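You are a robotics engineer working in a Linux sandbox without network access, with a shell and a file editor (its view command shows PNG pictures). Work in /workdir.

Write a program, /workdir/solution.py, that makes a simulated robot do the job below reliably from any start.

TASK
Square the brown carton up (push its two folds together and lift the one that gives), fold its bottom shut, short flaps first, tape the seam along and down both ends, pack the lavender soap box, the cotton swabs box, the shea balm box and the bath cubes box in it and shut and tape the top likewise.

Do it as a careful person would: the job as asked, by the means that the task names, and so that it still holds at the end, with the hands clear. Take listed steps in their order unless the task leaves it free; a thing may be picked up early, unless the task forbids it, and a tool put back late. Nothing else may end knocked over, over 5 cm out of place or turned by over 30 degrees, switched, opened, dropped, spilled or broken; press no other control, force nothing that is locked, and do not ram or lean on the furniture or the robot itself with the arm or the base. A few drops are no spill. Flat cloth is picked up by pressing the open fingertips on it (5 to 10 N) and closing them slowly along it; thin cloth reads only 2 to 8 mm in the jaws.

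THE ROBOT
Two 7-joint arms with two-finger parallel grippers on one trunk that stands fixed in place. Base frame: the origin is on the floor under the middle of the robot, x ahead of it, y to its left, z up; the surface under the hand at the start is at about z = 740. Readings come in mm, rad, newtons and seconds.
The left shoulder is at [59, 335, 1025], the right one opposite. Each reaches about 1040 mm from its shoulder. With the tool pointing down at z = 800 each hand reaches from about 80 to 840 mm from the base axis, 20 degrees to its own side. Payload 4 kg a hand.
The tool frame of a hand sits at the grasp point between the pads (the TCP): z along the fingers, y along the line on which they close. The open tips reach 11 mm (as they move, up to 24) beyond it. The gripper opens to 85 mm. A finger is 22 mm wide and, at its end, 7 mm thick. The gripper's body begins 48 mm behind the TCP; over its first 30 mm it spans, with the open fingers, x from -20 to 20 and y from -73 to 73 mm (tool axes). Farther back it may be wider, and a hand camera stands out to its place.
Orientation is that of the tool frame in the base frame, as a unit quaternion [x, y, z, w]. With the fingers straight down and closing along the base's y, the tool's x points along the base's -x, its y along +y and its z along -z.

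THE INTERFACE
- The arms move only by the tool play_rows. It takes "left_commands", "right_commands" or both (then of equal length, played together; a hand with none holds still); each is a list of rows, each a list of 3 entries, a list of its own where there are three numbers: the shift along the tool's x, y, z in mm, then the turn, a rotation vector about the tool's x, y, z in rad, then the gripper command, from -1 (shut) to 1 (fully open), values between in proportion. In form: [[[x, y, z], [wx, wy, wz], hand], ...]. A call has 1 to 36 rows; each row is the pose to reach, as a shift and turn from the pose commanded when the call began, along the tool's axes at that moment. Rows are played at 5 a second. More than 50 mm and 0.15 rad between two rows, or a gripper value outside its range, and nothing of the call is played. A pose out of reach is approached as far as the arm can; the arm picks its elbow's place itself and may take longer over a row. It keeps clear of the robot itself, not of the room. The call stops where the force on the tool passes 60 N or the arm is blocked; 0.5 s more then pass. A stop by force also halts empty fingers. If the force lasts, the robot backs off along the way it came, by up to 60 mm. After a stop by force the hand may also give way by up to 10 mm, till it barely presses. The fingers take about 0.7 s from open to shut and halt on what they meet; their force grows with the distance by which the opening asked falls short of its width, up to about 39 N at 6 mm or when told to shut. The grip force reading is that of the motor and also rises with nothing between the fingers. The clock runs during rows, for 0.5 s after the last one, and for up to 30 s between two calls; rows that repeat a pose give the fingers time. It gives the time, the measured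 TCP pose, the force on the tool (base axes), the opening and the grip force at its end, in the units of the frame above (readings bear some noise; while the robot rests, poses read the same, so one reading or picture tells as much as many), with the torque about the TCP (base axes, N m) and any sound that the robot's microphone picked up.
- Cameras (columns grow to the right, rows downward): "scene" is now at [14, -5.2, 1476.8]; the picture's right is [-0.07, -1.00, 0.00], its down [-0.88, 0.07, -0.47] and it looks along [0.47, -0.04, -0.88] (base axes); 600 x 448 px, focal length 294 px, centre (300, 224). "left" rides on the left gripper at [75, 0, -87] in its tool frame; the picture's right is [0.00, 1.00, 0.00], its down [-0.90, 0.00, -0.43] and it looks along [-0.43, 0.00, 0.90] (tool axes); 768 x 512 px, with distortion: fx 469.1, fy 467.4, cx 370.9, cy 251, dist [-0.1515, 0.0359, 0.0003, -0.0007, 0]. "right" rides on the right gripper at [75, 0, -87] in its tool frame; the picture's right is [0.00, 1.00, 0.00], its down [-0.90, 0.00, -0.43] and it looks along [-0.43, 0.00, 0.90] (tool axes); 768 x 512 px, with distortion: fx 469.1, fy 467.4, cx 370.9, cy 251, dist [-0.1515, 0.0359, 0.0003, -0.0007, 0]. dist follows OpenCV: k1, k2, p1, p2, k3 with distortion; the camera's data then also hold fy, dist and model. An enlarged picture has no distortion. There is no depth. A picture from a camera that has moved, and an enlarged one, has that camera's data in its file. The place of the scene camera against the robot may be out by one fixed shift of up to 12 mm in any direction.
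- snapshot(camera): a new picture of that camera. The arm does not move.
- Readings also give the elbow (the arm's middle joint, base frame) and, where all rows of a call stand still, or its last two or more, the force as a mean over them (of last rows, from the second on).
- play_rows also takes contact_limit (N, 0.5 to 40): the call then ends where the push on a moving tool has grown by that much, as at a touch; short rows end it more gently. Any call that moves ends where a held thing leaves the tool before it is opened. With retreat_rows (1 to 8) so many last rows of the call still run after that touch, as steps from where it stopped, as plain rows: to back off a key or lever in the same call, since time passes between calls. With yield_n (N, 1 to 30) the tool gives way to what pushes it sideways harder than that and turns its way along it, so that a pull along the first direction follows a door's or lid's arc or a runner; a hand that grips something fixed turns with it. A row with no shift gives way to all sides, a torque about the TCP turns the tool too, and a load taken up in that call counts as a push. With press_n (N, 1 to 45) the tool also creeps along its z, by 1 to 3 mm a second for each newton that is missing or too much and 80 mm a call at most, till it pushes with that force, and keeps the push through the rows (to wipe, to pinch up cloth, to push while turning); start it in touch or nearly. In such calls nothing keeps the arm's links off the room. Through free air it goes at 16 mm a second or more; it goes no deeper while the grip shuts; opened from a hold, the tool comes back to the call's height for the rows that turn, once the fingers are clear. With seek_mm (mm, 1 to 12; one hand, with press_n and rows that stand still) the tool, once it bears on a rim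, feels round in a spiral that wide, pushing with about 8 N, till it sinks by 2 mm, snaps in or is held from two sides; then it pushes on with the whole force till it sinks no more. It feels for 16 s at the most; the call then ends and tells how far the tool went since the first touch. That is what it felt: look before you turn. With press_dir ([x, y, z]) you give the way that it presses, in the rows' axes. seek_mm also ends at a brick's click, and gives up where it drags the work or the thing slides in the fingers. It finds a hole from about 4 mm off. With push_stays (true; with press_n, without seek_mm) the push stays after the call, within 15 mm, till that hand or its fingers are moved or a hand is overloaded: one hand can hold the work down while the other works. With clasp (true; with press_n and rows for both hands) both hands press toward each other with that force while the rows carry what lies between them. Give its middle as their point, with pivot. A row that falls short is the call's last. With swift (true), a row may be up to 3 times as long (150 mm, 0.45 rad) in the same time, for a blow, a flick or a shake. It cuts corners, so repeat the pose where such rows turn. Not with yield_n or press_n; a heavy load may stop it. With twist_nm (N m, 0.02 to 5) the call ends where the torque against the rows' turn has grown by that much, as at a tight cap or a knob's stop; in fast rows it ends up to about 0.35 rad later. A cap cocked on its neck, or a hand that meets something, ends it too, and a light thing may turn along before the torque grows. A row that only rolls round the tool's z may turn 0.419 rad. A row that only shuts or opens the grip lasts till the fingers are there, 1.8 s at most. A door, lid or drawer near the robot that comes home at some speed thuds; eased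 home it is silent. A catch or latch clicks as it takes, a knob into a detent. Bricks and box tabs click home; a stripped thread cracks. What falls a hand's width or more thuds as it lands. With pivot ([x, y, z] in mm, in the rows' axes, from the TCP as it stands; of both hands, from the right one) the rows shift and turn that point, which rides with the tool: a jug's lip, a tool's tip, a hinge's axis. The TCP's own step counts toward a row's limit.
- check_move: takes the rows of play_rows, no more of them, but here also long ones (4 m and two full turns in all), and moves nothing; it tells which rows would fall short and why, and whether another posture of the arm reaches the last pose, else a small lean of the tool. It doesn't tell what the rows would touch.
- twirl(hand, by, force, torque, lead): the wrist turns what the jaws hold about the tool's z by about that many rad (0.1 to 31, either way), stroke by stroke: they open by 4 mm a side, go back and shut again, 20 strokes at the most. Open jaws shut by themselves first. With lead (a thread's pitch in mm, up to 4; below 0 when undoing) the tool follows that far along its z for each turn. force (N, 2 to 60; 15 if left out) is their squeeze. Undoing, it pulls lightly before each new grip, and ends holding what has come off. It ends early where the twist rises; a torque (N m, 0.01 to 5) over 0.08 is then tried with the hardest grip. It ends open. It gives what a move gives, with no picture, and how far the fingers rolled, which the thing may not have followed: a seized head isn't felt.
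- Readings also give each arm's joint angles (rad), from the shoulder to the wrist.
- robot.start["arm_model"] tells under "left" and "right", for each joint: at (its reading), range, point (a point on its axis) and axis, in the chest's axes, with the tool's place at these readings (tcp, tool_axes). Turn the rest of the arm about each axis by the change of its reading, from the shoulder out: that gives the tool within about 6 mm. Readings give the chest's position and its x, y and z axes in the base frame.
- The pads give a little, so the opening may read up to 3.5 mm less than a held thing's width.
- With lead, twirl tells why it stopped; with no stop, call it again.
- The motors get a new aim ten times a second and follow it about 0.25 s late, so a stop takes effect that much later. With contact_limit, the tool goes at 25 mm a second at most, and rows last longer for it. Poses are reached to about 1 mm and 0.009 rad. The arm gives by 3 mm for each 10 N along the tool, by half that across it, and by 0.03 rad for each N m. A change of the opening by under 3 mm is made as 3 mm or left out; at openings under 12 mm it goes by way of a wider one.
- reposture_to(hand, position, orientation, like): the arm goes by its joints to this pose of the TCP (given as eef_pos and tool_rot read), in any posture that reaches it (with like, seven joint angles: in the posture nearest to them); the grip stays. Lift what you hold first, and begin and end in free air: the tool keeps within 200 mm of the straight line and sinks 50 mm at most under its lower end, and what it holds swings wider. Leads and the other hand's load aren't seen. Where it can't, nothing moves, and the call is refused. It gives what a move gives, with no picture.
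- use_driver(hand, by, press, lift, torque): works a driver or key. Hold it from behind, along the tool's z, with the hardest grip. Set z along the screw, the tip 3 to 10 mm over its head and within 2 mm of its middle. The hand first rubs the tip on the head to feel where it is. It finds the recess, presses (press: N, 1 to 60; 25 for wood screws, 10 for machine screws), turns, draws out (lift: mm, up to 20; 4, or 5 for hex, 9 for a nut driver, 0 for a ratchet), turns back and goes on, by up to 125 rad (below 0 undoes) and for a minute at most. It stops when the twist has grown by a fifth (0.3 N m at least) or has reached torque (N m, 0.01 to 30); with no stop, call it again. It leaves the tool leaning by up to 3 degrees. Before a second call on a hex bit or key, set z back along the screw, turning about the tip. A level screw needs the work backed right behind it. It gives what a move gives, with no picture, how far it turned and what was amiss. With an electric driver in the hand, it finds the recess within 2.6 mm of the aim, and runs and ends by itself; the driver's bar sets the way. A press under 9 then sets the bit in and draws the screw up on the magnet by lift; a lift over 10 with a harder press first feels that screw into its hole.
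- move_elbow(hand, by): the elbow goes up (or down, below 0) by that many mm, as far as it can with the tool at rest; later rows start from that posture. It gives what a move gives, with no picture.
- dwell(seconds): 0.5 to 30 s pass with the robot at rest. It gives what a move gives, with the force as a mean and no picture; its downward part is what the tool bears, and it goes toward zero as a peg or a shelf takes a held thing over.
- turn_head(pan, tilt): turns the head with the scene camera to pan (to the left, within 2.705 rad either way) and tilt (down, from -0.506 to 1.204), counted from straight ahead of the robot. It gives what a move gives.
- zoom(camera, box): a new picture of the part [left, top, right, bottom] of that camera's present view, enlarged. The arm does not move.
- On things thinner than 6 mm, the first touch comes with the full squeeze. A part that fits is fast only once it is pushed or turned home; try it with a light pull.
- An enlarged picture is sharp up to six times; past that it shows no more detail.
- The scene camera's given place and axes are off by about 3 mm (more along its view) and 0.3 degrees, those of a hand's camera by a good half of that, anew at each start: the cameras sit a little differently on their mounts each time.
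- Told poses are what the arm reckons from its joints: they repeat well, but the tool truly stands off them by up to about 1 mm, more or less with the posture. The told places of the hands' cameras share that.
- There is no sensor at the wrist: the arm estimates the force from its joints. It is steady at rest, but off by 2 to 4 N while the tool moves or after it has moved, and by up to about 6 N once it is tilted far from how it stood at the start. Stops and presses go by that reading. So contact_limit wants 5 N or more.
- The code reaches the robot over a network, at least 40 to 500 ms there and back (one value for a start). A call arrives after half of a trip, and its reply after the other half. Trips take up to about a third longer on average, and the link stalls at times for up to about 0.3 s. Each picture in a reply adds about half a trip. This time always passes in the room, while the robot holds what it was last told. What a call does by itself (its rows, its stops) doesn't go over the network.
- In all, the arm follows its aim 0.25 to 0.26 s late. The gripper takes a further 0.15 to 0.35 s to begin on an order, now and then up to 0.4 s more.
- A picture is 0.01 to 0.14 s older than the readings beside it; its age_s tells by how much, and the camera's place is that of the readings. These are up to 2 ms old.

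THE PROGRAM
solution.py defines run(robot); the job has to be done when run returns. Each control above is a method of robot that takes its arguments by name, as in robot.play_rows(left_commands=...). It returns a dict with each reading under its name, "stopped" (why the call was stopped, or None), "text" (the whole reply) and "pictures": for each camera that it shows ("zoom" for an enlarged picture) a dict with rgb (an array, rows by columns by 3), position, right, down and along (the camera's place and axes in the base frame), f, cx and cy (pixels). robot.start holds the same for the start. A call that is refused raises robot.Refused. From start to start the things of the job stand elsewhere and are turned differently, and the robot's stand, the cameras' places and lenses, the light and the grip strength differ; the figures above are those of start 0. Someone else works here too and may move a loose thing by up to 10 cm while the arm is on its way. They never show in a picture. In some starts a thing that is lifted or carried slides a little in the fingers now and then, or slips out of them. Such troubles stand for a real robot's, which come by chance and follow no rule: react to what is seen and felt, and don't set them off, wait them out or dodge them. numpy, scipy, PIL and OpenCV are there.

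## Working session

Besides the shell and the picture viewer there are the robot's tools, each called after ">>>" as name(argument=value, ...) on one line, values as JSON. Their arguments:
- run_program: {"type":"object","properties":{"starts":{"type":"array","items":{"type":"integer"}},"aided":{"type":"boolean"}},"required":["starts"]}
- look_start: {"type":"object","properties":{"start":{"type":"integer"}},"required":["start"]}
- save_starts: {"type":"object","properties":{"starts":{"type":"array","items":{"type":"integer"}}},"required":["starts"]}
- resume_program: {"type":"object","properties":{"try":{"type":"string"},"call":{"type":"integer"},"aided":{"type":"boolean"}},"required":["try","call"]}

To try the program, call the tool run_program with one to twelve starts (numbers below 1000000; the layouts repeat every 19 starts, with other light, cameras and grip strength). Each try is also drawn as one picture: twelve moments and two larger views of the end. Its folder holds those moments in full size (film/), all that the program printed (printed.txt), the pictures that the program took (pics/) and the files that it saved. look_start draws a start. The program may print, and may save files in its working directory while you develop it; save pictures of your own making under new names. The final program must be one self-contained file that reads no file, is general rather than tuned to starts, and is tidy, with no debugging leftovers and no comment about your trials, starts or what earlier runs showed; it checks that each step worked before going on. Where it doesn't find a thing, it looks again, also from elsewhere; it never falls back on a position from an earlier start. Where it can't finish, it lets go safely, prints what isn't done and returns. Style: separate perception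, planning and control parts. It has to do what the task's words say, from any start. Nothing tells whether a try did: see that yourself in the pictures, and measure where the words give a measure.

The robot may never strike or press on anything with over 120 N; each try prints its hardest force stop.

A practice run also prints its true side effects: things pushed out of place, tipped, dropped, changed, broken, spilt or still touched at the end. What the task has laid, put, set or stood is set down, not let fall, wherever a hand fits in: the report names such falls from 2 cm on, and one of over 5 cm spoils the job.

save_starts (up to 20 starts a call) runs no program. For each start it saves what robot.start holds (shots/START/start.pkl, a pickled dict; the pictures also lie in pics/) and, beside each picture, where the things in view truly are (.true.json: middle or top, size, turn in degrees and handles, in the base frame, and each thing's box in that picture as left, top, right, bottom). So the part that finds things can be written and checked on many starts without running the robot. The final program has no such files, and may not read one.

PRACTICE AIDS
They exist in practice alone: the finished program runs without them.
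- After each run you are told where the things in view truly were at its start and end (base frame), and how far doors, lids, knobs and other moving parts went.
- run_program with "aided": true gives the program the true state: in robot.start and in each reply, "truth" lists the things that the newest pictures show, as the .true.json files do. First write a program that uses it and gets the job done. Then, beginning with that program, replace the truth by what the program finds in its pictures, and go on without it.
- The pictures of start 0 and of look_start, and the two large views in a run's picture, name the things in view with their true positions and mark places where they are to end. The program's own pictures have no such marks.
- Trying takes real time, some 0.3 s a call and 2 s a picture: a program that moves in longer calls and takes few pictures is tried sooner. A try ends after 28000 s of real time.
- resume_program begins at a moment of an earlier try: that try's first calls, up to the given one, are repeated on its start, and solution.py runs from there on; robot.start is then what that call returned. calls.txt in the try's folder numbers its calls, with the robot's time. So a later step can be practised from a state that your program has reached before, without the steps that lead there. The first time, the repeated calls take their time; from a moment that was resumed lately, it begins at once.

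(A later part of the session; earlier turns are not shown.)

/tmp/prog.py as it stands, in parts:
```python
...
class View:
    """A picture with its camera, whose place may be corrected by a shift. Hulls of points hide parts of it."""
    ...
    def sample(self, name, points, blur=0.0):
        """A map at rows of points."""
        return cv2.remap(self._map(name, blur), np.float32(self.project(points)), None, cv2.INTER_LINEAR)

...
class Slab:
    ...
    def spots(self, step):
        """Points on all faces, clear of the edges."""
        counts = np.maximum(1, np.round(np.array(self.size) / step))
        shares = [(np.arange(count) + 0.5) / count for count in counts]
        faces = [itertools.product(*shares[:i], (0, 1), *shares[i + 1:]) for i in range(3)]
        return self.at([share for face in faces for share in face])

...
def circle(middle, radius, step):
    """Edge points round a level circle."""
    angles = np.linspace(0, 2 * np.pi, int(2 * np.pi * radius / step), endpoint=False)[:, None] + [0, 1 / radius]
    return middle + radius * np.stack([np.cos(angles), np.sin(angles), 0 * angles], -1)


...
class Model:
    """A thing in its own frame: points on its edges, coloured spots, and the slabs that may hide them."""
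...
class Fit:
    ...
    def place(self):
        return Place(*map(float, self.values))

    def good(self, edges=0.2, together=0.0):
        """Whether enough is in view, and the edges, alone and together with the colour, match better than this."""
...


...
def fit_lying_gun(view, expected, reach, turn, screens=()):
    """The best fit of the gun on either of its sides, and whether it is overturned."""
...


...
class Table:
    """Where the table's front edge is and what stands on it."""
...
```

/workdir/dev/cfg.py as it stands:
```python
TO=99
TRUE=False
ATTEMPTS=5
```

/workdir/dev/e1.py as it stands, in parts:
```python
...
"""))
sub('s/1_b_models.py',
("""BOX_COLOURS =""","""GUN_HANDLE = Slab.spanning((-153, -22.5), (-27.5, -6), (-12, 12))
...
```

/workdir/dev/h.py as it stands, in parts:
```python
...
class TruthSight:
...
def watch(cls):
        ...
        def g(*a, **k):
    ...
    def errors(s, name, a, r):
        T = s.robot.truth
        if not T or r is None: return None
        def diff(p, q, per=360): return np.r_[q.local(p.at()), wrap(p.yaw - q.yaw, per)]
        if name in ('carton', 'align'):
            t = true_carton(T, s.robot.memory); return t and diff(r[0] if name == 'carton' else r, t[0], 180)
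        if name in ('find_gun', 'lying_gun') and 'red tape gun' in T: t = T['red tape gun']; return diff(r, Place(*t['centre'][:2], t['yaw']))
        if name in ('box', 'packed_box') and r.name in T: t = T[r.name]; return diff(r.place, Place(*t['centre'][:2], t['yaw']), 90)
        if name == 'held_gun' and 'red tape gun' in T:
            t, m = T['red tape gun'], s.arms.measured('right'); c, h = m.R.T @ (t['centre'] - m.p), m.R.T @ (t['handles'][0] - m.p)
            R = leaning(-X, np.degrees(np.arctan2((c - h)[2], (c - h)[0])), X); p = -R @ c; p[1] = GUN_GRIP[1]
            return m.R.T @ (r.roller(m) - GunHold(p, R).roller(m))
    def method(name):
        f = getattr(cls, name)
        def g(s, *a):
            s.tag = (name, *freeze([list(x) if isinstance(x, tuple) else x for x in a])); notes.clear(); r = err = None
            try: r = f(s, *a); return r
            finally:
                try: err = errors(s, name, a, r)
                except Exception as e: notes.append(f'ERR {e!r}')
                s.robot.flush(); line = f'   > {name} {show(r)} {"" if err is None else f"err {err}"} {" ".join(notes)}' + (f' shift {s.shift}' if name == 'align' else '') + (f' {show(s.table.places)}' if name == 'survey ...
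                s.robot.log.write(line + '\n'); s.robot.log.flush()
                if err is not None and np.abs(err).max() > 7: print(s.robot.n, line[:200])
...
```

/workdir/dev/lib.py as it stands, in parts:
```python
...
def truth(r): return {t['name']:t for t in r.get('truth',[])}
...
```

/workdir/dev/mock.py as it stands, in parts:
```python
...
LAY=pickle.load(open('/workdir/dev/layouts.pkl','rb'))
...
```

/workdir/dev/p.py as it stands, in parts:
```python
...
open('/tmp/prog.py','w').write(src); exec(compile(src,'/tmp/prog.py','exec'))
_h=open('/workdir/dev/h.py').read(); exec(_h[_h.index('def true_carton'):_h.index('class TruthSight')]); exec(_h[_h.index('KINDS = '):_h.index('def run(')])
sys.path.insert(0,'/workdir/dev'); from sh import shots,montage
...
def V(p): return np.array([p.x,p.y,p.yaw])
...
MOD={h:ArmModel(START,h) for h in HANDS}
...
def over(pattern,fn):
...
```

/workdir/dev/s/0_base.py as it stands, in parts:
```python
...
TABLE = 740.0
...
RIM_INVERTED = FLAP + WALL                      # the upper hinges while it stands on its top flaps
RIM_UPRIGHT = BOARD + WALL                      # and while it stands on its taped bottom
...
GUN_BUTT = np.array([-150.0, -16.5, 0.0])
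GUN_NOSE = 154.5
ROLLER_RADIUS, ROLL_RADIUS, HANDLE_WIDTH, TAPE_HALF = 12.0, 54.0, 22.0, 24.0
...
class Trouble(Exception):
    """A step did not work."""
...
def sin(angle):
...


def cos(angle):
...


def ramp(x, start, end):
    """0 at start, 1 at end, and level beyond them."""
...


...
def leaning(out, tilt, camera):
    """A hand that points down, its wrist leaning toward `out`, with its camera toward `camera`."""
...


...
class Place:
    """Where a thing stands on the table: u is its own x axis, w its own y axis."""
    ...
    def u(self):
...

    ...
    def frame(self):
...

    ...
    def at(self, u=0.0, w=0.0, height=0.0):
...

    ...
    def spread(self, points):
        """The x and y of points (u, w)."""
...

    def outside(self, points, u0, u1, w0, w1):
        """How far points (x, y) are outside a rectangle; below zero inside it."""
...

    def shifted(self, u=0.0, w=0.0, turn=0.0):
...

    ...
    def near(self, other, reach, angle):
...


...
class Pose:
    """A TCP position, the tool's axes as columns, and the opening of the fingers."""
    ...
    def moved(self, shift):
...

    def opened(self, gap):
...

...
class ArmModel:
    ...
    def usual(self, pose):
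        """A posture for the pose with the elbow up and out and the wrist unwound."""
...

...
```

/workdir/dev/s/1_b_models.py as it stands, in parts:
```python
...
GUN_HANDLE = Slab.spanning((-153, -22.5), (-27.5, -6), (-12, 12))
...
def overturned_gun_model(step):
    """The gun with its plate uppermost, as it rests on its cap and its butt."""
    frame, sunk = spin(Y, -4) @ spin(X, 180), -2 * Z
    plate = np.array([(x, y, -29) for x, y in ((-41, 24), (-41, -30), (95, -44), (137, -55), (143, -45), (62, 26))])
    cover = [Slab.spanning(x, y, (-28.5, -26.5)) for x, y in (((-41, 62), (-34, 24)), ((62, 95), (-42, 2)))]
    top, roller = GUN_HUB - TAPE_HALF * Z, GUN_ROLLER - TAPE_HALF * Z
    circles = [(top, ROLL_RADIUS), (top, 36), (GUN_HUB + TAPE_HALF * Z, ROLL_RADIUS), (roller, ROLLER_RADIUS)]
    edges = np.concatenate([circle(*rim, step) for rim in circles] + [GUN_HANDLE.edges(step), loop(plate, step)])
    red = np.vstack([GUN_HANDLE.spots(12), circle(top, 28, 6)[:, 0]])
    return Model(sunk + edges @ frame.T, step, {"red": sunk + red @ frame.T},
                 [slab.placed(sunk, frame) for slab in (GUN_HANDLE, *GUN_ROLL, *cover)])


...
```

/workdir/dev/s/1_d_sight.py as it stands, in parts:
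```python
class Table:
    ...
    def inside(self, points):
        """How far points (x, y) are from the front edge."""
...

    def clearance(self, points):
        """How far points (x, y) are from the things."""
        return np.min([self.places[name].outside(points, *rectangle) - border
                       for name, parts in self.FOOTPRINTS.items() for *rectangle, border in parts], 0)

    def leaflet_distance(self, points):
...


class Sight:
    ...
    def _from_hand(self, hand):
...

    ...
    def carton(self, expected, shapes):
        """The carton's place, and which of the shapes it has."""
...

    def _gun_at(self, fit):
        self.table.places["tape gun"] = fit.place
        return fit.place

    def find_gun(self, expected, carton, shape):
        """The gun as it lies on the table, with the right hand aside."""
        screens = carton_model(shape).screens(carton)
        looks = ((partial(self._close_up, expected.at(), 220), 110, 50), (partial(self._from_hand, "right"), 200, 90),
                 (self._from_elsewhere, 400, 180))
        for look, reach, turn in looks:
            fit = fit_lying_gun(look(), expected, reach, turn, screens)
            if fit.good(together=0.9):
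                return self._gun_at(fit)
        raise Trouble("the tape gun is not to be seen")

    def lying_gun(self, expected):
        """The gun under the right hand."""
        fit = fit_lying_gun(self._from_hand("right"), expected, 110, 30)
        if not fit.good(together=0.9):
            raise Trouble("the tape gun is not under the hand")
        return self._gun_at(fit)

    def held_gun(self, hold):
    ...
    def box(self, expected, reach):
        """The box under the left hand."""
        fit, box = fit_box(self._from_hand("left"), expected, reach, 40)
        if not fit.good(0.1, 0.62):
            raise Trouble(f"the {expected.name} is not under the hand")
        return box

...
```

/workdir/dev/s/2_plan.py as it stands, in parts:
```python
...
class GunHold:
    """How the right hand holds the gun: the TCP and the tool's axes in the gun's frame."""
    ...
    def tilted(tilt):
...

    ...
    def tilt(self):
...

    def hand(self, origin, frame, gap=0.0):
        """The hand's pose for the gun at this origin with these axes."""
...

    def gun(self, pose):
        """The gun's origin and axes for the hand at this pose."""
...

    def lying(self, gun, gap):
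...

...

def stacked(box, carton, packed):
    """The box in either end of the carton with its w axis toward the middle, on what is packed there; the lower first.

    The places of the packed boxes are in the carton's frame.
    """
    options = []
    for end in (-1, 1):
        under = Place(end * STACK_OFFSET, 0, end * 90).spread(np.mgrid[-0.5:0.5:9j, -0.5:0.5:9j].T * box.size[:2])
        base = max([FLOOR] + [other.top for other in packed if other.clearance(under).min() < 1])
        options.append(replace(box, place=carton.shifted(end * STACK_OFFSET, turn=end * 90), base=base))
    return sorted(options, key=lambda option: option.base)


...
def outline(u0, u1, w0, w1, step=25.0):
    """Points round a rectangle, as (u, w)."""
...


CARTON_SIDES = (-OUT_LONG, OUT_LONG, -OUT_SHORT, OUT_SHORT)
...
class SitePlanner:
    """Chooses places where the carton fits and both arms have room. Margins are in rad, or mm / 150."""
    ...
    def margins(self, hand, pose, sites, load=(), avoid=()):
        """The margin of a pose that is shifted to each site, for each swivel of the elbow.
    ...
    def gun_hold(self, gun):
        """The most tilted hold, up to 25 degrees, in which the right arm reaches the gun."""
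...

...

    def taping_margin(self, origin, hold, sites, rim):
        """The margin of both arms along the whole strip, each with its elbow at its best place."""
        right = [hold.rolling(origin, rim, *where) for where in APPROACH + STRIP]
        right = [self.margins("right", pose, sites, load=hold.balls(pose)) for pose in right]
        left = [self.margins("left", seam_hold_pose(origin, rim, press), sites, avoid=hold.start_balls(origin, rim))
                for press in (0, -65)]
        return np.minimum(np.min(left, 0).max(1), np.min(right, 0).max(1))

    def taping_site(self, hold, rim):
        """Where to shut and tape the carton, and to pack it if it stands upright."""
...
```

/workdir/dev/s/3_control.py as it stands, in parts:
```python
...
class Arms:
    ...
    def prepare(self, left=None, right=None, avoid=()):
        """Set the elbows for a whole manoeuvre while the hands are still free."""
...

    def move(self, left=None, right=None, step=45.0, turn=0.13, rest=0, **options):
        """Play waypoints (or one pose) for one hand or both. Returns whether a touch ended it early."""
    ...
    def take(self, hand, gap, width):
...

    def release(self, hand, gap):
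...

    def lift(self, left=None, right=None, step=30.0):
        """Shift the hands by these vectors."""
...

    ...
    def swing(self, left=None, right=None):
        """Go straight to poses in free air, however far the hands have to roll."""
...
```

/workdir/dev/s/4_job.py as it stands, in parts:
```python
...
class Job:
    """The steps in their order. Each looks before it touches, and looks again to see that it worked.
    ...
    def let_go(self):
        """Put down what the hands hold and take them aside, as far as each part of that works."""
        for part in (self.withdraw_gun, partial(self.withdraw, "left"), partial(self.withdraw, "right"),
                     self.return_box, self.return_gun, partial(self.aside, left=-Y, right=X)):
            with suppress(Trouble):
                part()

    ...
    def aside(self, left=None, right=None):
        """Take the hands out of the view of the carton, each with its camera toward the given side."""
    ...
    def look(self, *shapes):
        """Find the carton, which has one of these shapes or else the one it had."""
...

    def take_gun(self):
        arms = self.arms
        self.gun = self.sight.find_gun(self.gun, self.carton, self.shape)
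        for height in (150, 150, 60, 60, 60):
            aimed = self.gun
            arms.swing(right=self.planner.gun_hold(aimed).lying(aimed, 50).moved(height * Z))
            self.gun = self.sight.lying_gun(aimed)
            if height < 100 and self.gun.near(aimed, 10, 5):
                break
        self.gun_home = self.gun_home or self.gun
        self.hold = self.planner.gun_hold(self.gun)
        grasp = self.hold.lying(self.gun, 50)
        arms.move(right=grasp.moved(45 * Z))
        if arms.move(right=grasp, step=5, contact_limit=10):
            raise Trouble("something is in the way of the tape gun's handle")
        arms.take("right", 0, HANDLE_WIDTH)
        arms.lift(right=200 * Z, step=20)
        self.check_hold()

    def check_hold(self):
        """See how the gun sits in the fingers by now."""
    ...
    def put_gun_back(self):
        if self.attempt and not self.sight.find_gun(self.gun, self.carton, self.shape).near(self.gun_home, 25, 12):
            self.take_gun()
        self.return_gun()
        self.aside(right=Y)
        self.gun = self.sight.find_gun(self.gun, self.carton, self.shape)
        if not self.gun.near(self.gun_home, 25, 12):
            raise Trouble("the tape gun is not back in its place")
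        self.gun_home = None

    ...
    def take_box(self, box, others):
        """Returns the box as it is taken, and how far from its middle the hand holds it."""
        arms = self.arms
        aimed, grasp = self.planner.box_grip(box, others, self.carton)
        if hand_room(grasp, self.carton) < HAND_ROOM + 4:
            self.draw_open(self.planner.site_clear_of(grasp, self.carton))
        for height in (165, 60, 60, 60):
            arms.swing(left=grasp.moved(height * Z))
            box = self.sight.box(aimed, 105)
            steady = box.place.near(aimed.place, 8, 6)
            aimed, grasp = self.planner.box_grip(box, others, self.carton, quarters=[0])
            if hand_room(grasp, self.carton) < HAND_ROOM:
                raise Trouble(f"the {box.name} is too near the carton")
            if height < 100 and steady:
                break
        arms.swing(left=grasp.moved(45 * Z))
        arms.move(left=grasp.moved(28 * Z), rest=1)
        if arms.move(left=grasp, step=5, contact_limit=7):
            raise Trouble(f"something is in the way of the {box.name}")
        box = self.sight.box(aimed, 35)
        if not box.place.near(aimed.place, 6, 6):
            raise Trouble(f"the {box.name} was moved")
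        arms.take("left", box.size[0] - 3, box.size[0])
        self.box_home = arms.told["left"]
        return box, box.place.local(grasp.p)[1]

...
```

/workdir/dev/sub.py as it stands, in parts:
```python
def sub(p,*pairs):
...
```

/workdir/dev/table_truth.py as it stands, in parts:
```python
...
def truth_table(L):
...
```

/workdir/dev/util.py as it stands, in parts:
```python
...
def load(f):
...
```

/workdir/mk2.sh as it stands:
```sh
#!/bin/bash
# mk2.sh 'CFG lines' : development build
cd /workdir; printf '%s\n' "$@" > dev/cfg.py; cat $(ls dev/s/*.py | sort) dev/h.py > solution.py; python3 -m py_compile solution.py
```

View /tmp/m.png

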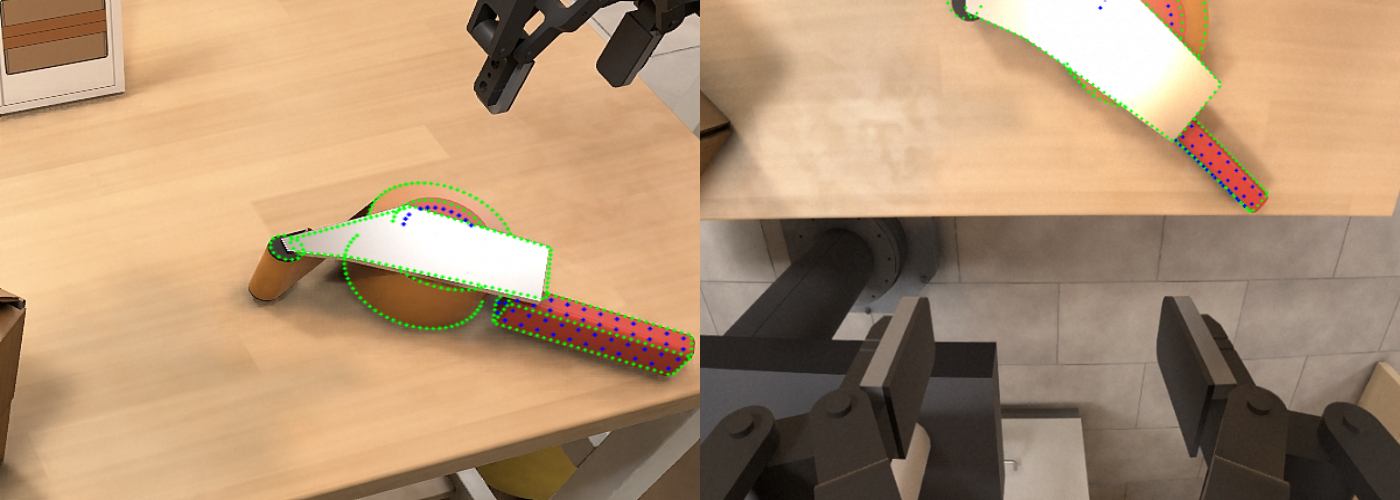

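```bash
cd /workdir/dev; export OMP_NUM_THREADS=1 OPENBLAS_NUM_THREADS=1; cat > e2.py <<'E'
exec(open('sub.py').read())
sub('s/1_b_models.py',
("""    red = np.vstack([GUN_HANDLE.spots(12), circle(top, 28, 6)[:, 0]])
    return Model(sunk + edges @ frame.T, step, {"red": sunk + red @ frame.T},
""","""    return Model(sunk + edges @ frame.T, step, {"red": sunk + GUN_HANDLE.spots(12) @ frame.T},
"""))
sub('s/1_d_sight.py',
('''    def _gun_at(self, fit):
        self.table.places["tape gun"] = fit.place
        return fit.place

    def find_gun(self, expected, carton, shape):
        """The gun as it lies on the table, with the right hand aside."""
''','''    def find_gun(self, expected, carton, shape):
        """The gun's place on the table, with the right hand aside, and whether it is overturned."""
'''),
("""            fit = fit_lying_gun(look(), expected, reach, turn, screens)
            if fit.good(together=0.9):
                return self._gun_at(fit)
""","""            fit, overturned = fit_lying_gun(look(), expected, reach, turn, screens)
            if fit.good(together=0.9):
                self.table.places["tape gun"] = fit.place
                return fit.place, overturned
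"""),
('''    def lying_gun(self, expected):
        """The gun under the right hand."""
        fit = fit_lying_gun(self._from_hand("right"), expected, 110, 30)
        if not fit.good(together=0.9):
            raise Trouble("the tape gun is not under the hand")
        return self._gun_at(fit)
''','''    def lying_gun(self, expected, overturned):
        """The gun under the right hand."""
        fit, seen_overturned = fit_lying_gun(self._from_hand("right"), expected, 110, 30)
        if not fit.good(together=0.9) or seen_overturned != overturned:
            raise Trouble("the tape gun is not under the hand")
        self.table.places["tape gun"] = fit.place
        return fit.place
'''),
("""        if not fit.good(0.1, 0.62):
""","""        if not fit.good(0.1, 0.62) and not fit.good(0.45):
"""))
sub('s/2_plan.py',
('''def stacked(box, carton, packed):
''','''def butt_pose(gun, rise, tilt, overturned):
    """The right hand on the butt of the gun, which rises about its nose; the fingers point toward the nose by tilt.

    The camera is over the plate, so that it is the same hold on either side of the gun.
    """
    side, reach = 1 if overturned else -1, GUN_NOSE - GUN_BUTT[0] - 20
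    point = gun.at(GUN_NOSE - reach * cos(rise), -side * GUN_BUTT[1], 31 + reach * sin(rise))
    return Pose(point, leaning(-gun.u, tilt, side * gun.u), HANDLE_WIDTH - 3)


def turn_over_paths(gun, site):
    """The right hand raising the overturned gun till it hangs, and laying it down at the site on its other side."""
    up = [butt_pose(gun, rise, 15 + 15 * ramp(rise, 0, 60), True) for rise in range(0, 76, 15)]
    down = [butt_pose(site, rise, 15 + 20 * ramp(rise, 10, 60), False) for rise in range(80, -1, -10)]
    return (up + [up[-1].moved(30 * Z), butt_pose(gun, 90, 0, True).moved(30 * Z)],
            [butt_pose(site, 90, 0, False).moved(30 * Z), butt_pose(site, 90, 25, False).moved(10 * Z)] + down)


def stacked(box, carton, packed):
'''))
sub('s/4_job.py',
('''    def take_gun(self):
        arms = self.arms
        self.gun = self.sight.find_gun(self.gun, self.carton, self.shape)
        for height in (150, 150, 60, 60, 60):
            aimed = self.gun
            arms.swing(right=self.planner.gun_hold(aimed).lying(aimed, 50).moved(height * Z))
            self.gun = self.sight.lying_gun(aimed)
            if height < 100 and self.gun.near(aimed, 10, 5):
                break
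        self.gun_home = self.gun_home or self.gun
        self.hold = self.planner.gun_hold(self.gun)
        grasp = self.hold.lying(self.gun, 50)
        arms.move(right=grasp.moved(45 * Z))
        if arms.move(right=grasp, step=5, contact_limit=10):
            raise Trouble("something is in the way of the tape gun's handle")
        arms.take("right", 0, HANDLE_WIDTH)
        arms.lift(right=200 * Z, step=20)
        self.check_hold()
''','''    def find_gun(self):
        """Find the gun, and turn it back if it has fallen on its other side."""
        self.gun, overturned = self.sight.find_gun(self.gun, self.carton, self.shape)
        if overturned:
            self.turn_gun_over()
            self.gun, overturned = self.sight.find_gun(self.gun, self.carton, self.shape)
        if overturned:
            raise Trouble("the tape gun lies on its wrong side")
        return self.gun

    def hover_over_gun(self, overturned=False):
        """Come down over the gun till it lies where the hand aims."""
        for height in (150, 150, 60, 60, 60):
            aimed = self.gun
            self.arms.swing(right=self.planner.gun_hold(aimed).lying(aimed, 50).moved(height * Z))
            self.gun = self.sight.lying_gun(aimed, overturned)
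            if height < 100 and self.gun.near(aimed, 10, 5):
                break

    def grip_handle(self, grasp):
        self.arms.move(right=grasp.opened(50).moved(45 * Z))
        if self.arms.move(right=grasp.opened(50), step=5, contact_limit=10):
            raise Trouble("something is in the way of the tape gun's handle")
        self.arms.take("right", grasp.gap, HANDLE_WIDTH)

    def turn_gun_over(self):
        """Hold the gun lightly by its butt, so that it swivels between the pads as it is raised and laid down again."""
        arms = self.arms
        self.hover_over_gun(overturned=True)
        site = self.planner.turn_over_site(self.gun_home or self.gun, self.carton)
        up, down = turn_over_paths(self.gun, site)
        arms.prepare(right=up)
        self.grip_handle(up[0])
        arms.move(right=up, step=15)
        arms.swing(right=down[0])
        self.gun = site
        arms.move(right=down, step=12, turn=0.08, rest=2)
        arms.release("right", 50)
        arms.lift(right=150 * Z)
        self.aside(right=X)

    def take_gun(self):
        self.find_gun()
        self.hover_over_gun()
        self.gun_home = self.gun_home or self.gun
        self.hold = self.planner.gun_hold(self.gun)
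        self.grip_handle(self.hold.lying(self.gun, 0))
        self.arms.lift(right=200 * Z, step=20)
        self.check_hold()
'''),
("not self.sight.find_gun(self.gun, self.carton, self.shape).near(self.gun_home, 25, 12):","not self.find_gun().near(self.gun_home, 25, 12):"),
("""        self.gun = self.sight.find_gun(self.gun, self.carton, self.shape)
        if not self.gun.near(self.gun_home, 25, 12):
""","""        if not self.find_gun().near(self.gun_home, 25, 12):
"""),
("""        for height in (165, 60, 60, 60):
            arms.swing(left=grasp.moved(height * Z))
""","""        for height in (165 - 15 * self.attempt, *[60 + 8 * self.attempt] * 3):
            arms.swing(left=grasp.moved(height * Z))
"""),
('''        """Put down what the hands hold and take them aside, as far as each part of that works."""
''','''        """Put down what the hands hold and take them aside, as far as each part of that works."""
        if not self.hold:
            self.arms.held.pop("right", None)
'''))
E
python3 e2.py; cat mock.py | head -70; cat > t42.py <<'E'
exec(open('/workdir/dev/p.py').read())
exec(open('/workdir/dev/table_truth.py').read())
for i,L in enumerate(LAY):
    T=truth_table(L); P=SitePlanner(MOD,T); g=Place(*L['gun']); m=MOD['right']
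    row=[]
    for sh in (0,-40):
        site=g.shifted(sh); up,down=turn_over_paths(g,site)
        mg=[P.margins('right',p,np.zeros((1,3))).max() for p in down]
        q7=[m.usual(p)[6] for p in (down[0],down[3],down[-1])]
        row.append(f'{min(mg):.2f} q7 {np.round(q7,1)}')
    print(i,V(g),row,'edge',T.inside(g.at()).round(),'leaf',min(T.leaflet_distance(g.at(u,w,30)) for u in (150,200,250) for w in (-60,0,60)).round())
E
python3 t42.py
```

```text
"""offline: kinematic mock of the robot; usage mock.py [layouts] [-v]"""
import pickle,sys,os,time
src=''.join(open(f'/workdir/dev/s/{f}').read() for f in sorted(os.listdir('/workdir/dev/s')) if f.endswith('.py'))
exec(compile(src,'prog','exec')); exec(open('/workdir/dev/table_truth.py').read())
np.set_printoptions(precision=2,suppress=True,linewidth=200)
LAY=pickle.load(open('/workdir/dev/layouts.pkl','rb'))
def hand_balls(gap):
    t=tip_length(gap); h=gap/2+3; k=63+10*gap/85
    B=[((0,s*h,z),8) for s in (-1,1) for z in (t-8,t-22)]+[((0,s*(k-16),z),16) for s in (-1,1) for z in (-50,-75)]+[((0,s*(h+k-14)/2,-22),13) for s in (-1,1)]
    B+=[((0,0,-65),20),((0,0,-132),38),((0,0,-180),42),((0,0,-240),42),((80,0,-97),20),((-40,0,-100),17),((55,30,-148),22),((55,-30,-148),22)]
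    return np.array([b[0] for b in B],float),np.array([b[1] for b in B],float)
GB=np.array([(38+28*np.cos(a),10.5+28*np.sin(a),0,27) for a in np.arange(8)*np.pi/4]+[(x,-16.5,0,16) for x in (-135,-105,-75,-45)]+[(142.5,-48.5,z,12) for z in (-15,0,15)]+[(110,-30,z,12) for z in (-15,15)])
def boxd(P,pl,hu,hw,h0,h1):
    d=(P-pl.at(0,0,(h0+h1)/2))@pl.frame; q=np.abs(d)-[hu,hw,(h1-h0)/2]
class Mock:
    class Refused(Exception): pass
    def __init__(s,n):
        s.start=pickle.load(open(f'/workdir/shots/{n}/start.pkl','rb')); s.L=LAY[n]; s.table=truth_table(s.L)
        s.M={h:ArmModel(s.start,h) for h in HANDS}; s.q={h:np.array(s.start[h+'_joint angles']) for h in HANDS}
        s.c={h:Pose(np.array(s.start[h+'_eef_pos']),Rotation.from_quat(s.start[h+'_tool_rot']).as_matrix(),85.) for h in HANDS}
        s.worst={}; s.calls=0; s.elb=0; s.rows=0; s.hold=None; s.shape='flat'; s.job=None; s.log=[]
    def where(s):
        f=sys._getframe(); o=[]
        while f:
            if f.f_code.co_filename=='prog' and isinstance(f.f_locals.get('self'),Job) and f.f_code.co_name not in('<lambda>',): o.append(f'{f.f_code.co_name}:{f.f_lineno}')
            f=f.f_back
        return '<'.join(o[:2])
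    def flag(s,k,v,lim,w):
        if v<lim: s.worst[(k,w)]=min(s.worst.get((k,w),1e9),v)
    def check(s,w,free):
        B={}
        for h in HANDS:
            p,R,P,_=s.M[h].forward(s.q[h]); b,r=hand_balls(s.c[h].gap); b=p+b@R.T
            arm=np.array([P[1]+(P[3]-P[1])*f for f in np.linspace(0,1,9)]+[P[3]+(P[5]-P[3])*f for f in np.linspace(0,1,7)[1:]])
            nb=len(b)
            if h=='right' and s.hold:
                o,G=s.hold.gun(Pose(p,R,0)); b=np.vstack([b,o+GB[:,:3]@G.T]); r=np.r_[r,GB[:,3]]
            B[h]=(np.vstack([b,arm]),np.r_[r,[47]*len(arm)]); Q,rr=B[h]; t=h[0]
            m=np.minimum(s.q[h]-s.M[h].low,s.M[h].high-s.q[h]); s.flag(f'{t} j{m.argmin()+1}',m.min(),0.08,w)
            s.flag(t+' leaflet',(s.table.leaflet_distance(Q)-rr).min(),18,w)
            s.flag(t+' table',(Q[4:nb,2]-r[4:nb]-TABLE).min(),5,w)
            s.flag(t+' chest',(np.hypot(np.maximum(0,Q[:,0]-170),np.maximum(0,Q[:,2]-897))+np.maximum(0,np.abs(Q[:,1])-420)-rr).min(),15,w)
            s.flag(t+' column',(np.hypot(Q[:,0]+10,Q[:,1])-40-rr).min(),15,w)
            own=np.vstack([arm[:9],P[1]-65*Z]); s.flag(t+' own',(np.linalg.norm(b[:,None]-own[None],axis=2)-r[:,None]-47).min(),15,w)
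            tr=Place(*s.L['tray'][0][:2],s.L['tray'][1])
            if 'pack' not in w and 'box' not in w:
                s.flag(t+' tray',(boxd(b,tr,100,140,0,12)-r).min(),4,w); s.flag(t+' goods',(boxd(b,tr,80,120,0,44)-r).min(),8,w)
            if not s.hold and 'gun' not in w:
                g=Place(*s.L['gun']); G=g.at(0,0,29)+GB[:,:3]@g.frame.T
                s.flag(t+' gun',(np.linalg.norm(b[:,None]-G[None],axis=2)-r[:,None]-GB[:,3]).min(),6,w)
            if free and s.job.carton and free in (h,'both'):
                sh=s.shape; H={'flat':10,'open':157,'inverted open':253,'inverted folded':232,'inverted':181,'lying':157,'upright open':181,'upright folded':160,'upright':108}[sh]
                s.flag(t+' carton '+sh,(boxd(b,s.job.carton,113.5,126 if sh in('open','lying','flat') else 78.5,0,H)-r).min(),8,w)
        (a,ra),(b,rb)=B['left'],B['right']
        D=np.linalg.norm(a[:,None]-b[None],axis=2)-ra[:,None]-rb; i,j=np.unravel_index(D.argmin(),D.shape)
        N=['tip']*4+['link']*6+['body','cyl','cyl2','cyl3','cam','block','bar','bar']; A=['upper']*9+['fore']*6
        s.flag('arms '+(N+A)[i]+'-'+(N+(['roll']*8+['butt']*4+['nose']*5 if s.hold else [])+A)[j],D.min(),10,w)
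    def reading(s,text=''):
        d=dict(stopped=None,text=text,time_s=0)
        for h in HANDS:
            c=s.c[h]; d.update({h+'_eef_pos':c.p,h+'_tool_rot':Rotation.from_matrix(c.R).as_quat(),h+'_opening':22. if (h=='right' and s.hold) else c.gap,h+'_joint angles':s.q[h],h+'_ft_force':np.zeros(3),h+'_gripper_force':25.,h+'_elbow':s.M[h].forward(s.q[h])[2][3]})
        return d
    def play_rows(s,left_commands=None,right_commands=None,**kw):
        C={h:c for h,c in zip(HANDS,(left_commands,right_commands)) if c}; w=s.where(); s.calls+=1
        base=dict(s.c); n=len(next(iter(C.values()))); s.rows+=n; assert n<=36
        f=sys._getframe(); names=[]
        while f: names.append(f.f_code.co_name); f=f.f_back
        free=('both' if len(C)==2 else next(iter(C))) if ('swing' in names or 'carry' in names) else None
        for i in range(n):
0 [ 545 -559   -2] ['-0.50 q7 [3.1 2.7 2.5]', '-0.31 q7 [3.1 2.7 2.5]'] edge 198.0 leaf 50.0
1 [ 455 -505  -15] ['0.07 q7 [2.9 2.3 1.7]', '-0.05 q7 [2.7 2.2 1.6]'] edge 206.0 leaf 123.0
2 [ 405 -575  -10] ['-0.12 q7 [3.  2.6 2.3]', '-0.15 q7 [2.9 2.6 2.4]'] edge 205.0 leaf 138.0
3 [ 465 -525   -3] ['0.22 q7 [3.1 2.6 2.3]', '0.00 q7 [3.  2.6 2.3]'] edge 213.0 leaf 88.0
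4 [ 394 -576    7] ['-0.15 q7 [3.1 2.9 3. ]', '-0.15 q7 [3.1 3.  3.1]'] edge 201.0 leaf 38.0
5 [ 551 -559   10] ['-0.48 q7 [3.1 3.  2.9]', '-0.30 q7 [3.1 3.  2.9]'] edge 206.0 leaf 41.0
6 [ 455 -610   -3] ['0.05 q7 [3.1 2.8 2.7]', '-0.07 q7 [3.1 2.8 2.8]'] edge 206.0 leaf 124.0
7 [ 390 -495   -8] ['-0.15 q7 [2.8 2.4 1.9]', '-0.17 q7 [2.7 2.3 2. ]'] edge 193.0 leaf 97.0
8 [ 380 -680    0] ['-0.15 q7 [3.1 3.1 3.1]', '-0.24 q7 [3.1 3.1 3.1]'] edge 184.0 leaf 80.0
9 [ 450 -555   -8] ['0.17 q7 [3.1 2.6 2.3]', '-0.09 q7 [3.  2.6 2.3]'] edge 205.0 leaf 67.0
10 [ 390 -520    0] ['-0.15 q7 [2.9 2.6 2.5]', '-0.17 q7 [2.8 2.6 2.6]'] edge 187.0 leaf 132.0
11 [ 420 -705    0] ['-0.29 q7 [3.1 3.1 3.1]', '-0.15 q7 [3.1 3.1 3.1]'] edge 168.0 leaf 113.0
12 [ 381 -550   -3] ['-0.15 q7 [3.  2.7 2.5]', '-0.23 q7 [2.9 2.7 2.6]'] edge 187.0 leaf 9.0
13 [ 473 -555   -1] ['0.17 q7 [3.1 2.7 2.5]', '0.06 q7 [3.1 2.7 2.6]'] edge 169.0 leaf 118.0
14 [ 510 -485   12] ['0.13 q7 [3.1 2.8 2.7]', '0.30 q7 [3.1 2.8 2.7]'] edge 214.0 leaf 42.0
15 [ 490 -545  -15] ['-0.16 q7 [3.1 2.4 1.9]', '0.12 q7 [3.  2.4 1.9]'] edge 189.0 leaf 91.0
16 [ 440 -450   15] ['0.17 q7 [3.  2.7 2.6]', '-0.07 q7 [2.9 2.7 2.7]'] edge 190.0 leaf 4.0
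17 [ 485 -652  -15] ['-0.48 q7 [3.1 2.7 2.4]', '-0.29 q7 [3.1 2.7 2.4]'] edge 190.0 leaf 197.0
18 [ 450 -450   -5] ['0.02 q7 [2.8 2.3 1.7]', '-0.10 q7 [2.7 2.3 1.7]'] edge 206.0 leaf 3.0
```

```bash
cd /workdir/dev; export OMP_NUM_THREADS=1 OPENBLAS_NUM_THREADS=1; cat > t43.py <<'E'
exec(open('/workdir/dev/p.py').read())
seen={}
for r in sorted(glob.glob('/workdir/runs/06[26]_*')):
    k=int(r.split('start')[1])%19
    if k in seen: continue
    f=sorted(glob.glob(r+'/shot_*.pkl'))[0]; s=pickle.load(open(f,'rb')); v=View(s['picture'])
    g=Place(*LAY[k]['gun']); out=[]
    for dx in (-100,0,100):
        ys=np.arange(g.y-90,-1300,-10.); P=np.c_[0*ys+g.x+dx,ys,0*ys+TABLE][None]
        t=v.sample('tabletop',P,1)[0,:,0]; ok=np.flatnonzero(t>0.5)
        gaps=np.flatnonzero(np.diff(ok)>12); out.append(round(ys[ok[gaps[0]] if len(gaps) else ok[-1]]-g.y) if len(ok) else 0)
    seen[k]=(V(g),out)
for k in sorted(seen): print(k,seen[k])
E
python3 t43.py
```

```text
0 (array([ 545, -559,   -2]), [-340, -740, -460])
1 (array([ 455, -505,  -15]), [-280, -730, -280])
2 (array([ 405, -575,  -10]), [-260, -310, -270])
3 (array([ 465, -525,   -3]), [-280, -710, -350])
4 (array([ 394, -576,    7]), [-350, -300, -330])
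5 (array([ 551, -559,   10]), [-280, -280, -420])
6 (array([ 455, -610,   -3]), [-230, -680, -230])
7 (array([ 390, -495,   -8]), [-300, -320, -330])
8 (array([ 380, -680,    0]), [-270, -260, -270])
9 (array([ 450, -555,   -8]), [-280, -720, -280])
12 (array([ 381, -550,   -3]), [-320, -320, -320])
13 (array([ 473, -555,   -1]), [-280, -730, -360])
14 (array([ 510, -485,   12]), [-340, -810, -450])
15 (array([ 490, -545,  -15]), [-300, -750, -300])
17 (array([ 485, -652,  -15]), [-230, -640, -280])
18 (array([ 450, -450,   -5]), [-350, -840, -440])
```

```bash
cd /workdir/dev; export OMP_NUM_THREADS=1 OPENBLAS_NUM_THREADS=1; cat table_truth.py; cat > e3.py <<'E'
exec(open('sub.py').read())
t=open('s/2_plan.py').read(); a=t.index('def butt_pose'); b=t.index('def stacked')
sub('s/2_plan.py',
(t[a:b],'''def butt_pose(gun, rise, tilt, overturned=False):
    """The right hand lightly on the butt of the gun, which rises about its nose; the fingers point toward the nose by tilt.

    The camera is on the side that makes it the same grip before and after the gun is turned over.
    """
    side, reach = 1 if overturned else -1, GUN_NOSE - GUN_BUTT[0] - 20
    point = gun.at(GUN_NOSE - reach * cos(rise), -side * GUN_BUTT[1], 31 + reach * sin(rise))
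    return Pose(point, leaning(-gun.u, tilt, side * gun.u), HANDLE_WIDTH - 3)


def gun_raising_path(gun):
    """The right hand drawing the overturned gun up by its butt till it hangs."""
    top = butt_pose(gun, 90, 0, True).moved(30 * Z - 140 * gun.u)
    return [butt_pose(gun, 0, 15, True), replace(top, R=butt_pose(gun, 90, 25, True).R), top]


def gun_laying_path(site):
    """The right hand setting the hanging gun's nose on the table and lowering its butt."""
    return ([butt_pose(site, 80, 0).moved(30 * Z), butt_pose(site, 80, 25).moved(10 * Z)]
            + [butt_pose(site, rise, 15 + 20 * ramp(rise, 10, 60)) for rise in range(70, -1, -10)])


'''),
('''    def taping_margin(self''','''    def gun_laying_site(self, home, carton):
        """Where near its home there is room to lay the hanging gun down; the wrist needs the nose to the right."""
        sites = np.array([(home.x + x, home.y + y, 0.0) for x in range(-150, 151, 10) for y in range(-120, 121, 10)])
        best = (-np.inf,)
        for yaw in range(-90, -19, 10):
            origin = Place(0, 0, yaw)
            swept, bulk = (sites[:, None, :2] + origin.spread(outline(*sides))
                           for sides in ((GUN_BUTT[0] - 60, GUN_NOSE + 70, -80, 65), (0, GUN_NOSE, -60, 60)))
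            rooms = [self.table.clearance(swept, ["leaflet"]), carton.outside(swept, *CARTON_SIDES),
                     self.table.inside(bulk), bulk[..., 1] - home.y + 220]
            score = np.min([room.min(1) / 150 for room in rooms]
                           + [self.margins("right", pose, sites).max(1) for pose in gun_laying_path(origin)], 0)
            i = score.argmax()
            best = max(best, (score[i], *sites[i, :2], yaw))
        if best[0] < 0:
            raise Trouble("there is no room on the table to turn the tape gun over")
        return Place(*best[1:])

    def taping_margin(self'''))
sub('s/1_d_sight.py',
('''    def clearance(self, points):
        """How far points (x, y) are from the things."""
        return np.min([self.places[name].outside(points, *rectangle) - border
                       for name, parts in self.FOOTPRINTS.items() for *rectangle, border in parts], 0)
''','''    def clearance(self, points, names=FOOTPRINTS):
        """How far points (x, y) are from the things."""
        return np.min([self.places[name].outside(points, *rectangle) - border
                       for name in names for *rectangle, border in self.FOOTPRINTS[name]], 0)
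'''))
sub('s/4_job.py',
("""        site = self.planner.turn_over_site(self.gun_home or self.gun, self.carton)
        up, down = turn_over_paths(self.gun, site)
""","""        site = self.planner.gun_laying_site(self.gun_home or self.gun, self.carton)
        up, down = gun_raising_path(self.gun), gun_laying_path(site)
"""),
("""        arms.swing(right=down[0])
        self.gun = site
""","""        arms.swing(right=down[0])
        arms.prepare(right=down)
        self.gun = site
"""))
E
python3 e3.py; cat > t42.py <<'E'
exec(open('/workdir/dev/p.py').read())
exec(open('/workdir/dev/table_truth.py').read())
def one(i):
    L=LAY[i]; T=truth_table(L); P=SitePlanner(MOD,T); g=Place(*L['gun']); m=MOD['right']
    row=[]
    for rim in (RIM_INVERTED,RIM_UPRIGHT):
        c=P.taping_site(P.gun_hold(g),rim); t0=time.time()
        try: site=P.gun_laying_site(g,c)
        except Trouble: row.append(f'{V(c)} none'); continue
        down=gun_laying_path(site)
        mg=[P.margins('right',p,np.zeros((1,3))).max() for p in down]
        q7=[m.usual(p)[6] for p in (down[0],down[3],down[-1])]
        row.append(f'{V(c)} {V(site)} {min(mg):.2f} q7 {np.round(q7,1)} {P.gun_hold(site).tilt:.0f}')
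    return f'{i} {V(g)} {row}'
print('\n'.join(Pool(2).map(one,range(19))))
E
python3 t42.py
```

```text
from scipy import ndimage


class TruthTable:
    def __init__(s,edge,leaf,polys):
        s.edge=edge; s.leaf=leaf
        m=np.ones((400,700),np.uint8)
        for P in polys: cv2.fillPoly(m,[np.int32(np.round(np.c_[(P[:,1]+900)/2,(P[:,0]-100)/2]))],0)
        s.d=ndimage.distance_transform_edt(m)*2-ndimage.distance_transform_edt(1-m)*2
    def clearance(s,P): return ndimage.map_coordinates(s.d,[(P[...,0]-100)/2,(P[...,1]+900)/2],order=1,mode='nearest')
    def inside(s,P): return P[...,0]-s.edge
    def leaflet_distance(s,P):
        c,u=s.leaf; w=np.cross(Z,u); e=unit(0.5*w+Z); n=np.cross(u,e); d=P-c
        return np.sqrt(np.maximum(0,np.abs(d@u)-210)**2+np.maximum(0,d@e-297)**2+(d@n)**2)
def _rect(p,u0,u1,w0,w1): return np.array([p.at(a,b)[:2] for a,b in ((u0,w0),(u1,w0),(u1,w1),(u0,w1))])
def truth_table(L):
    c,u=L['leaf']; lp=Place(c[0],c[1],np.degrees(np.arctan2(u[1],u[0]))); g=Place(*L['gun']); t=Place(*L['tray'][0][:2],L['tray'][1])
    circ=np.array([g.at(38+54*np.cos(a),10.5+54*np.sin(a))[:2] for a in np.linspace(0,6.28,20)])
    return TruthTable(L['edge'],L['leaf'],[_rect(lp,-210,210,0,190),_rect(t,-100,100,-140,140),circ,_rect(g,-152,-15,-28,-5),_rect(g,60,155,-62,0),_rect(g,-45,-15,-5,25)])multiprocessing.pool.RemoteTraceback: 
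"""
Traceback (most recent call last):
  File "/workdir/dev/t42.py", line 8, in one
    try: site=P.gun_laying_site(g,c)
              ~~~~~~~~~~~~~~~~~^^^^^
  File "/tmp/prog.py", line 1454, in gun_laying_site
    rooms = [self.table.clearance(swept, ["leaflet"]), carton.outside(swept, *CARTON_SIDES),
             ~~~~~~~~~~~~~~~~~~~~^^^^^^^^^^^^^^^^^^^^
TypeError: TruthTable.clearance() takes 2 positional arguments but 3 were given
"""

The above exception was the direct cause of the following exception:

Traceback (most recent call last):
  File "/workdir/dev/t42.py", line 15, in <module>
    print('\n'.join(Pool(2).map(one,range(19))))
                    ~~~~~~~~~~~^^^^^^^^^^^^^^^
TypeError: TruthTable.clearance() takes 2 positional arguments but 3 were given
```

```bash
cd /workdir/dev; export OMP_NUM_THREADS=1 OPENBLAS_NUM_THREADS=1; python3 - <<'E'
t=open('t42.py').read()
t=t.replace("T=truth_table(L);","T=real(L);").replace("def one(i):","""def real(L):
    T=Table(); c,u=L['leaf']
    T.places={"table's edge":Place(L['edge'],-170,0),'leaflet':Place(c[0],c[1],np.degrees(np.arctan2(u[1],u[0]))),'tray':Place(*L['tray'][0][:2],L['tray'][1]),'tape gun':Place(*L['gun'])}
    return T
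def one(i):""")
open('t42.py','w').write(t)
E
python3 t42.py 2>&1 | tail -20
```

```text
0 [ 545 -559   -2] ['[ 470. -140. -140.] [ 475. -549.  -80.] 0.46 q7 [1.9 1.1 0.6] 25', '[ 480. -110. -140.] [ 485. -529.  -90.] 0.50 q7 [1.7 1.  0.5] 25']
1 [ 455 -505  -15] ['[ 440. -130. -140.] [ 545. -505.  -90.] 0.43 q7 [1.6 1.  0.6] 25', '[ 450. -130. -140.] [ 555. -505.  -90.] 0.41 q7 [1.6 1.  0.6] 25']
2 [ 405 -575  -10] ['[ 440.  -90. -140.] [ 445. -515.  -90.] 0.52 q7 [1.6 0.9 0.4] 25', '[ 470.  -90. -145.] [ 445. -515.  -90.] 0.52 q7 [1.6 0.9 0.4] 25']
3 [ 465 -525   -3] ['[ 440.  -90. -140.] [ 445. -515.  -90.] 0.52 q7 [1.6 0.9 0.4] 25', '[ 470.  -90. -145.] [ 465. -505.  -90.] 0.54 q7 [1.6 0.9 0.4] 25']
4 [ 394 -576    7] ['[ 390. -160. -130.] [ 464. -566.  -80.] 0.46 q7 [1.9 1.2 0.6] 25', '[ 400. -160. -130.] [ 464. -566.  -80.] 0.46 q7 [1.9 1.2 0.6] 25']
5 [ 551 -559   10] ['[ 470. -120. -140.] [ 481. -539.  -90.] 0.49 q7 [1.7 1.  0.5] 25', '[ 480. -100. -140.] [ 481. -519.  -90.] 0.51 q7 [1.6 1.  0.5] 25']
6 [ 455 -610   -3] ['[ 440.  -90. -140.] [ 455. -520.  -90.] 0.54 q7 [1.6 0.9 0.4] 25', '[ 470.  -90. -145.] [ 455. -520.  -90.] 0.54 q7 [1.6 0.9 0.4] 25']
7 [ 390 -495   -8] ['[ 410.  -90. -135.] [ 510. -475.  -70.] 0.46 q7 [1.9 1.1 0.6] 25', '[ 360.  -70. -125.] [ 480. -475.  -80.] 0.52 q7 [1.7 1.  0.4] 25']
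8 [ 380 -680    0] ['[ 420. -190. -140.] [ 430. -610.  -90.] 0.48 q7 [1.9 1.1 0.6] 25', '[ 440. -190. -140.] [ 430. -610.  -90.] 0.48 q7 [1.9 1.1 0.6] 25']
9 [ 450 -555   -8] ['[ 430. -160. -140.] [ 510. -555.  -90.] 0.43 q7 [1.7 1.  0.6] 25', '[ 450. -160. -140.] [ 520. -555.  -90.] 0.41 q7 [1.7 1.1 0.6] 25']
10 [ 390 -520    0] ['[ 440.  -90. -140.] [ 480. -500.  -80.] 0.50 q7 [1.7 1.  0.5] 25', '[ 450. -120. -140.] [ 510. -510.  -70.] 0.42 q7 [2.  1.2 0.7] 25']
11 [ 420 -705    0] ['[ 430. -180. -140.] [ 440. -595.  -90.] 0.48 q7 [1.8 1.1 0.6] 25', '[ 440. -180. -140.] [ 430. -605.  -90.] 0.48 q7 [1.8 1.1 0.6] 25']
12 [ 381 -550   -3] ['[ 410. -180. -135.] [ 511. -550.  -70.] 0.37 q7 [2.1 1.3 0.8] 25', '[ 400. -200. -130.] [ 511. -560.  -60.] 0.31 q7 [2.3 1.5 0.9] 25']
13 [ 473 -555   -1] ['[ 440. -150. -140.] [ 503. -555.  -90.] 0.44 q7 [1.7 1.  0.6] 25', '[ 450. -150. -140.] [ 513. -555.  -90.] 0.43 q7 [1.7 1.1 0.6] 25']
14 [ 510 -485   12] ['[ 440.  -90. -140.] [ 540. -475.  -90.] 0.47 q7 [1.6 0.9 0.5] 25', '[ 470.  -90. -145.] [ 540. -485.  -90.] 0.46 q7 [1.6 0.9 0.5] 25']
15 [ 490 -545  -15] ['[ 450. -100. -145.] [ 450. -525.  -90.] 0.53 q7 [1.6 1.  0.4] 25', '[ 460. -110. -140.] [ 450. -535.  -90.] 0.53 q7 [1.7 1.  0.4] 25']
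16 [ 440 -450   15] ['[ 440.  -90. -140.] [ 540. -450.  -60.] 0.39 q7 [2.  1.2 0.7] 25', '[ 470.  -90. -145.] [ 540. -460.  -50.] 0.34 q7 [2.2 1.4 0.8] 25']
17 [ 485 -652  -15] ['[ 390. -170. -125.] [ 435. -592.  -90.] 0.49 q7 [1.8 1.1 0.5] 25', '[ 410. -200. -130.] [ 425. -622.  -90.] 0.47 q7 [1.9 1.2 0.6] 25']
18 [ 450 -450   -5] ['[ 450.  -80. -145.] [ 550. -450.  -90.] 0.47 q7 [1.5 0.9 0.5] 25', '[ 450. -120. -140.] [ 560. -470.  -90.] 0.44 q7 [1.6 1.  0.6] 25']
```

```bash
cd /workdir; cat > dev/pa3.py <<'E'
# practice only: lay the gun on its wrong side before the first taping
_tape, _done = Job.tape, []
def _flip(job):
    arms = job.arms
    job.find_gun(); job.hover_over_gun(); home = job.gun_home = job.gun
    rng = np.random.default_rng(int(abs(home.x * 977 + home.y * 131)))
    site = job.planner.gun_laying_site(home, job.carton)
    up = [p.moved(-33 * home.w) for p in gun_raising_path(home)]
    down = [p.moved(33 * site.w) for p in gun_laying_path(site)]
    arms.prepare(right=up); job.grip_handle(up[0]); arms.move(right=up, step=15); arms.swing(right=down[0]); arms.prepare(right=down)
    job.gun = site
    arms.move(right=down, step=12, turn=0.08, rest=2); arms.release("right", 50); arms.lift(right=150 * Z); job.aside(right=X)
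    job.gun, over = job.sight.find_gun(job.gun, job.carton, job.shape)
    t = robot.truth.get('red tape gun'); print('flip', robot.n, over, t and (t['centre'], t['yaw'], t['tilt']), 'site', site)
    if over:
        for _ in range(300):
            target = Place(home.x + rng.uniform(-70, 50), home.y + rng.uniform(-80, 40), home.yaw + rng.uniform(-60, 70))
            P = target.spread(outline(-155, 160, -70, 70))
            if min(job.sight.table.clearance(P, ['leaflet']).min(), job.carton.outside(P, *CARTON_SIDES).min()) > 15 and job.sight.table.inside(target.at(-140)) > 0: break
        else: target = home
        job.hover_over_gun(True)
        g = lambda place: GunHold.tilted(10).lying(place, 0).moved(33 * place.w - 3 * Z - 12 * place.u)
        job.grip_handle(g(job.gun)); arms.lift(right=40 * Z); arms.swing(right=g(target).moved(40 * Z)); arms.move(right=g(target), step=8, rest=2)
        arms.release("right", 50); arms.lift(right=150 * Z); job.aside(right=X)
        print('target', robot.n, target)
    job.gun = home
def tape(self):
    if not _done: _done.append(1); _flip(self)
    _tape(self)
Job.tape = tape
E
python3 - <<'E'
t=open('/workdir/dev/h.py').read()
t=t.replace("t = T['red tape gun']; return diff(r, Place(*t['centre'][:2], t['yaw']))","t = T['red tape gun']; return diff(r[0] if name == 'find_gun' else r, Place(*t['centre'][:2], t['yaw']))")
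t=t.replace("def g(s, *a):\n            s.tag","def g(s, *a):\n            s.tag")
open('/workdir/dev/h.py','w').write(t)
E
./mk2.sh TO=7 TRUE=False ATTEMPTS=3 'PATCH="pa3.py"'
```

```text
(no output)
```

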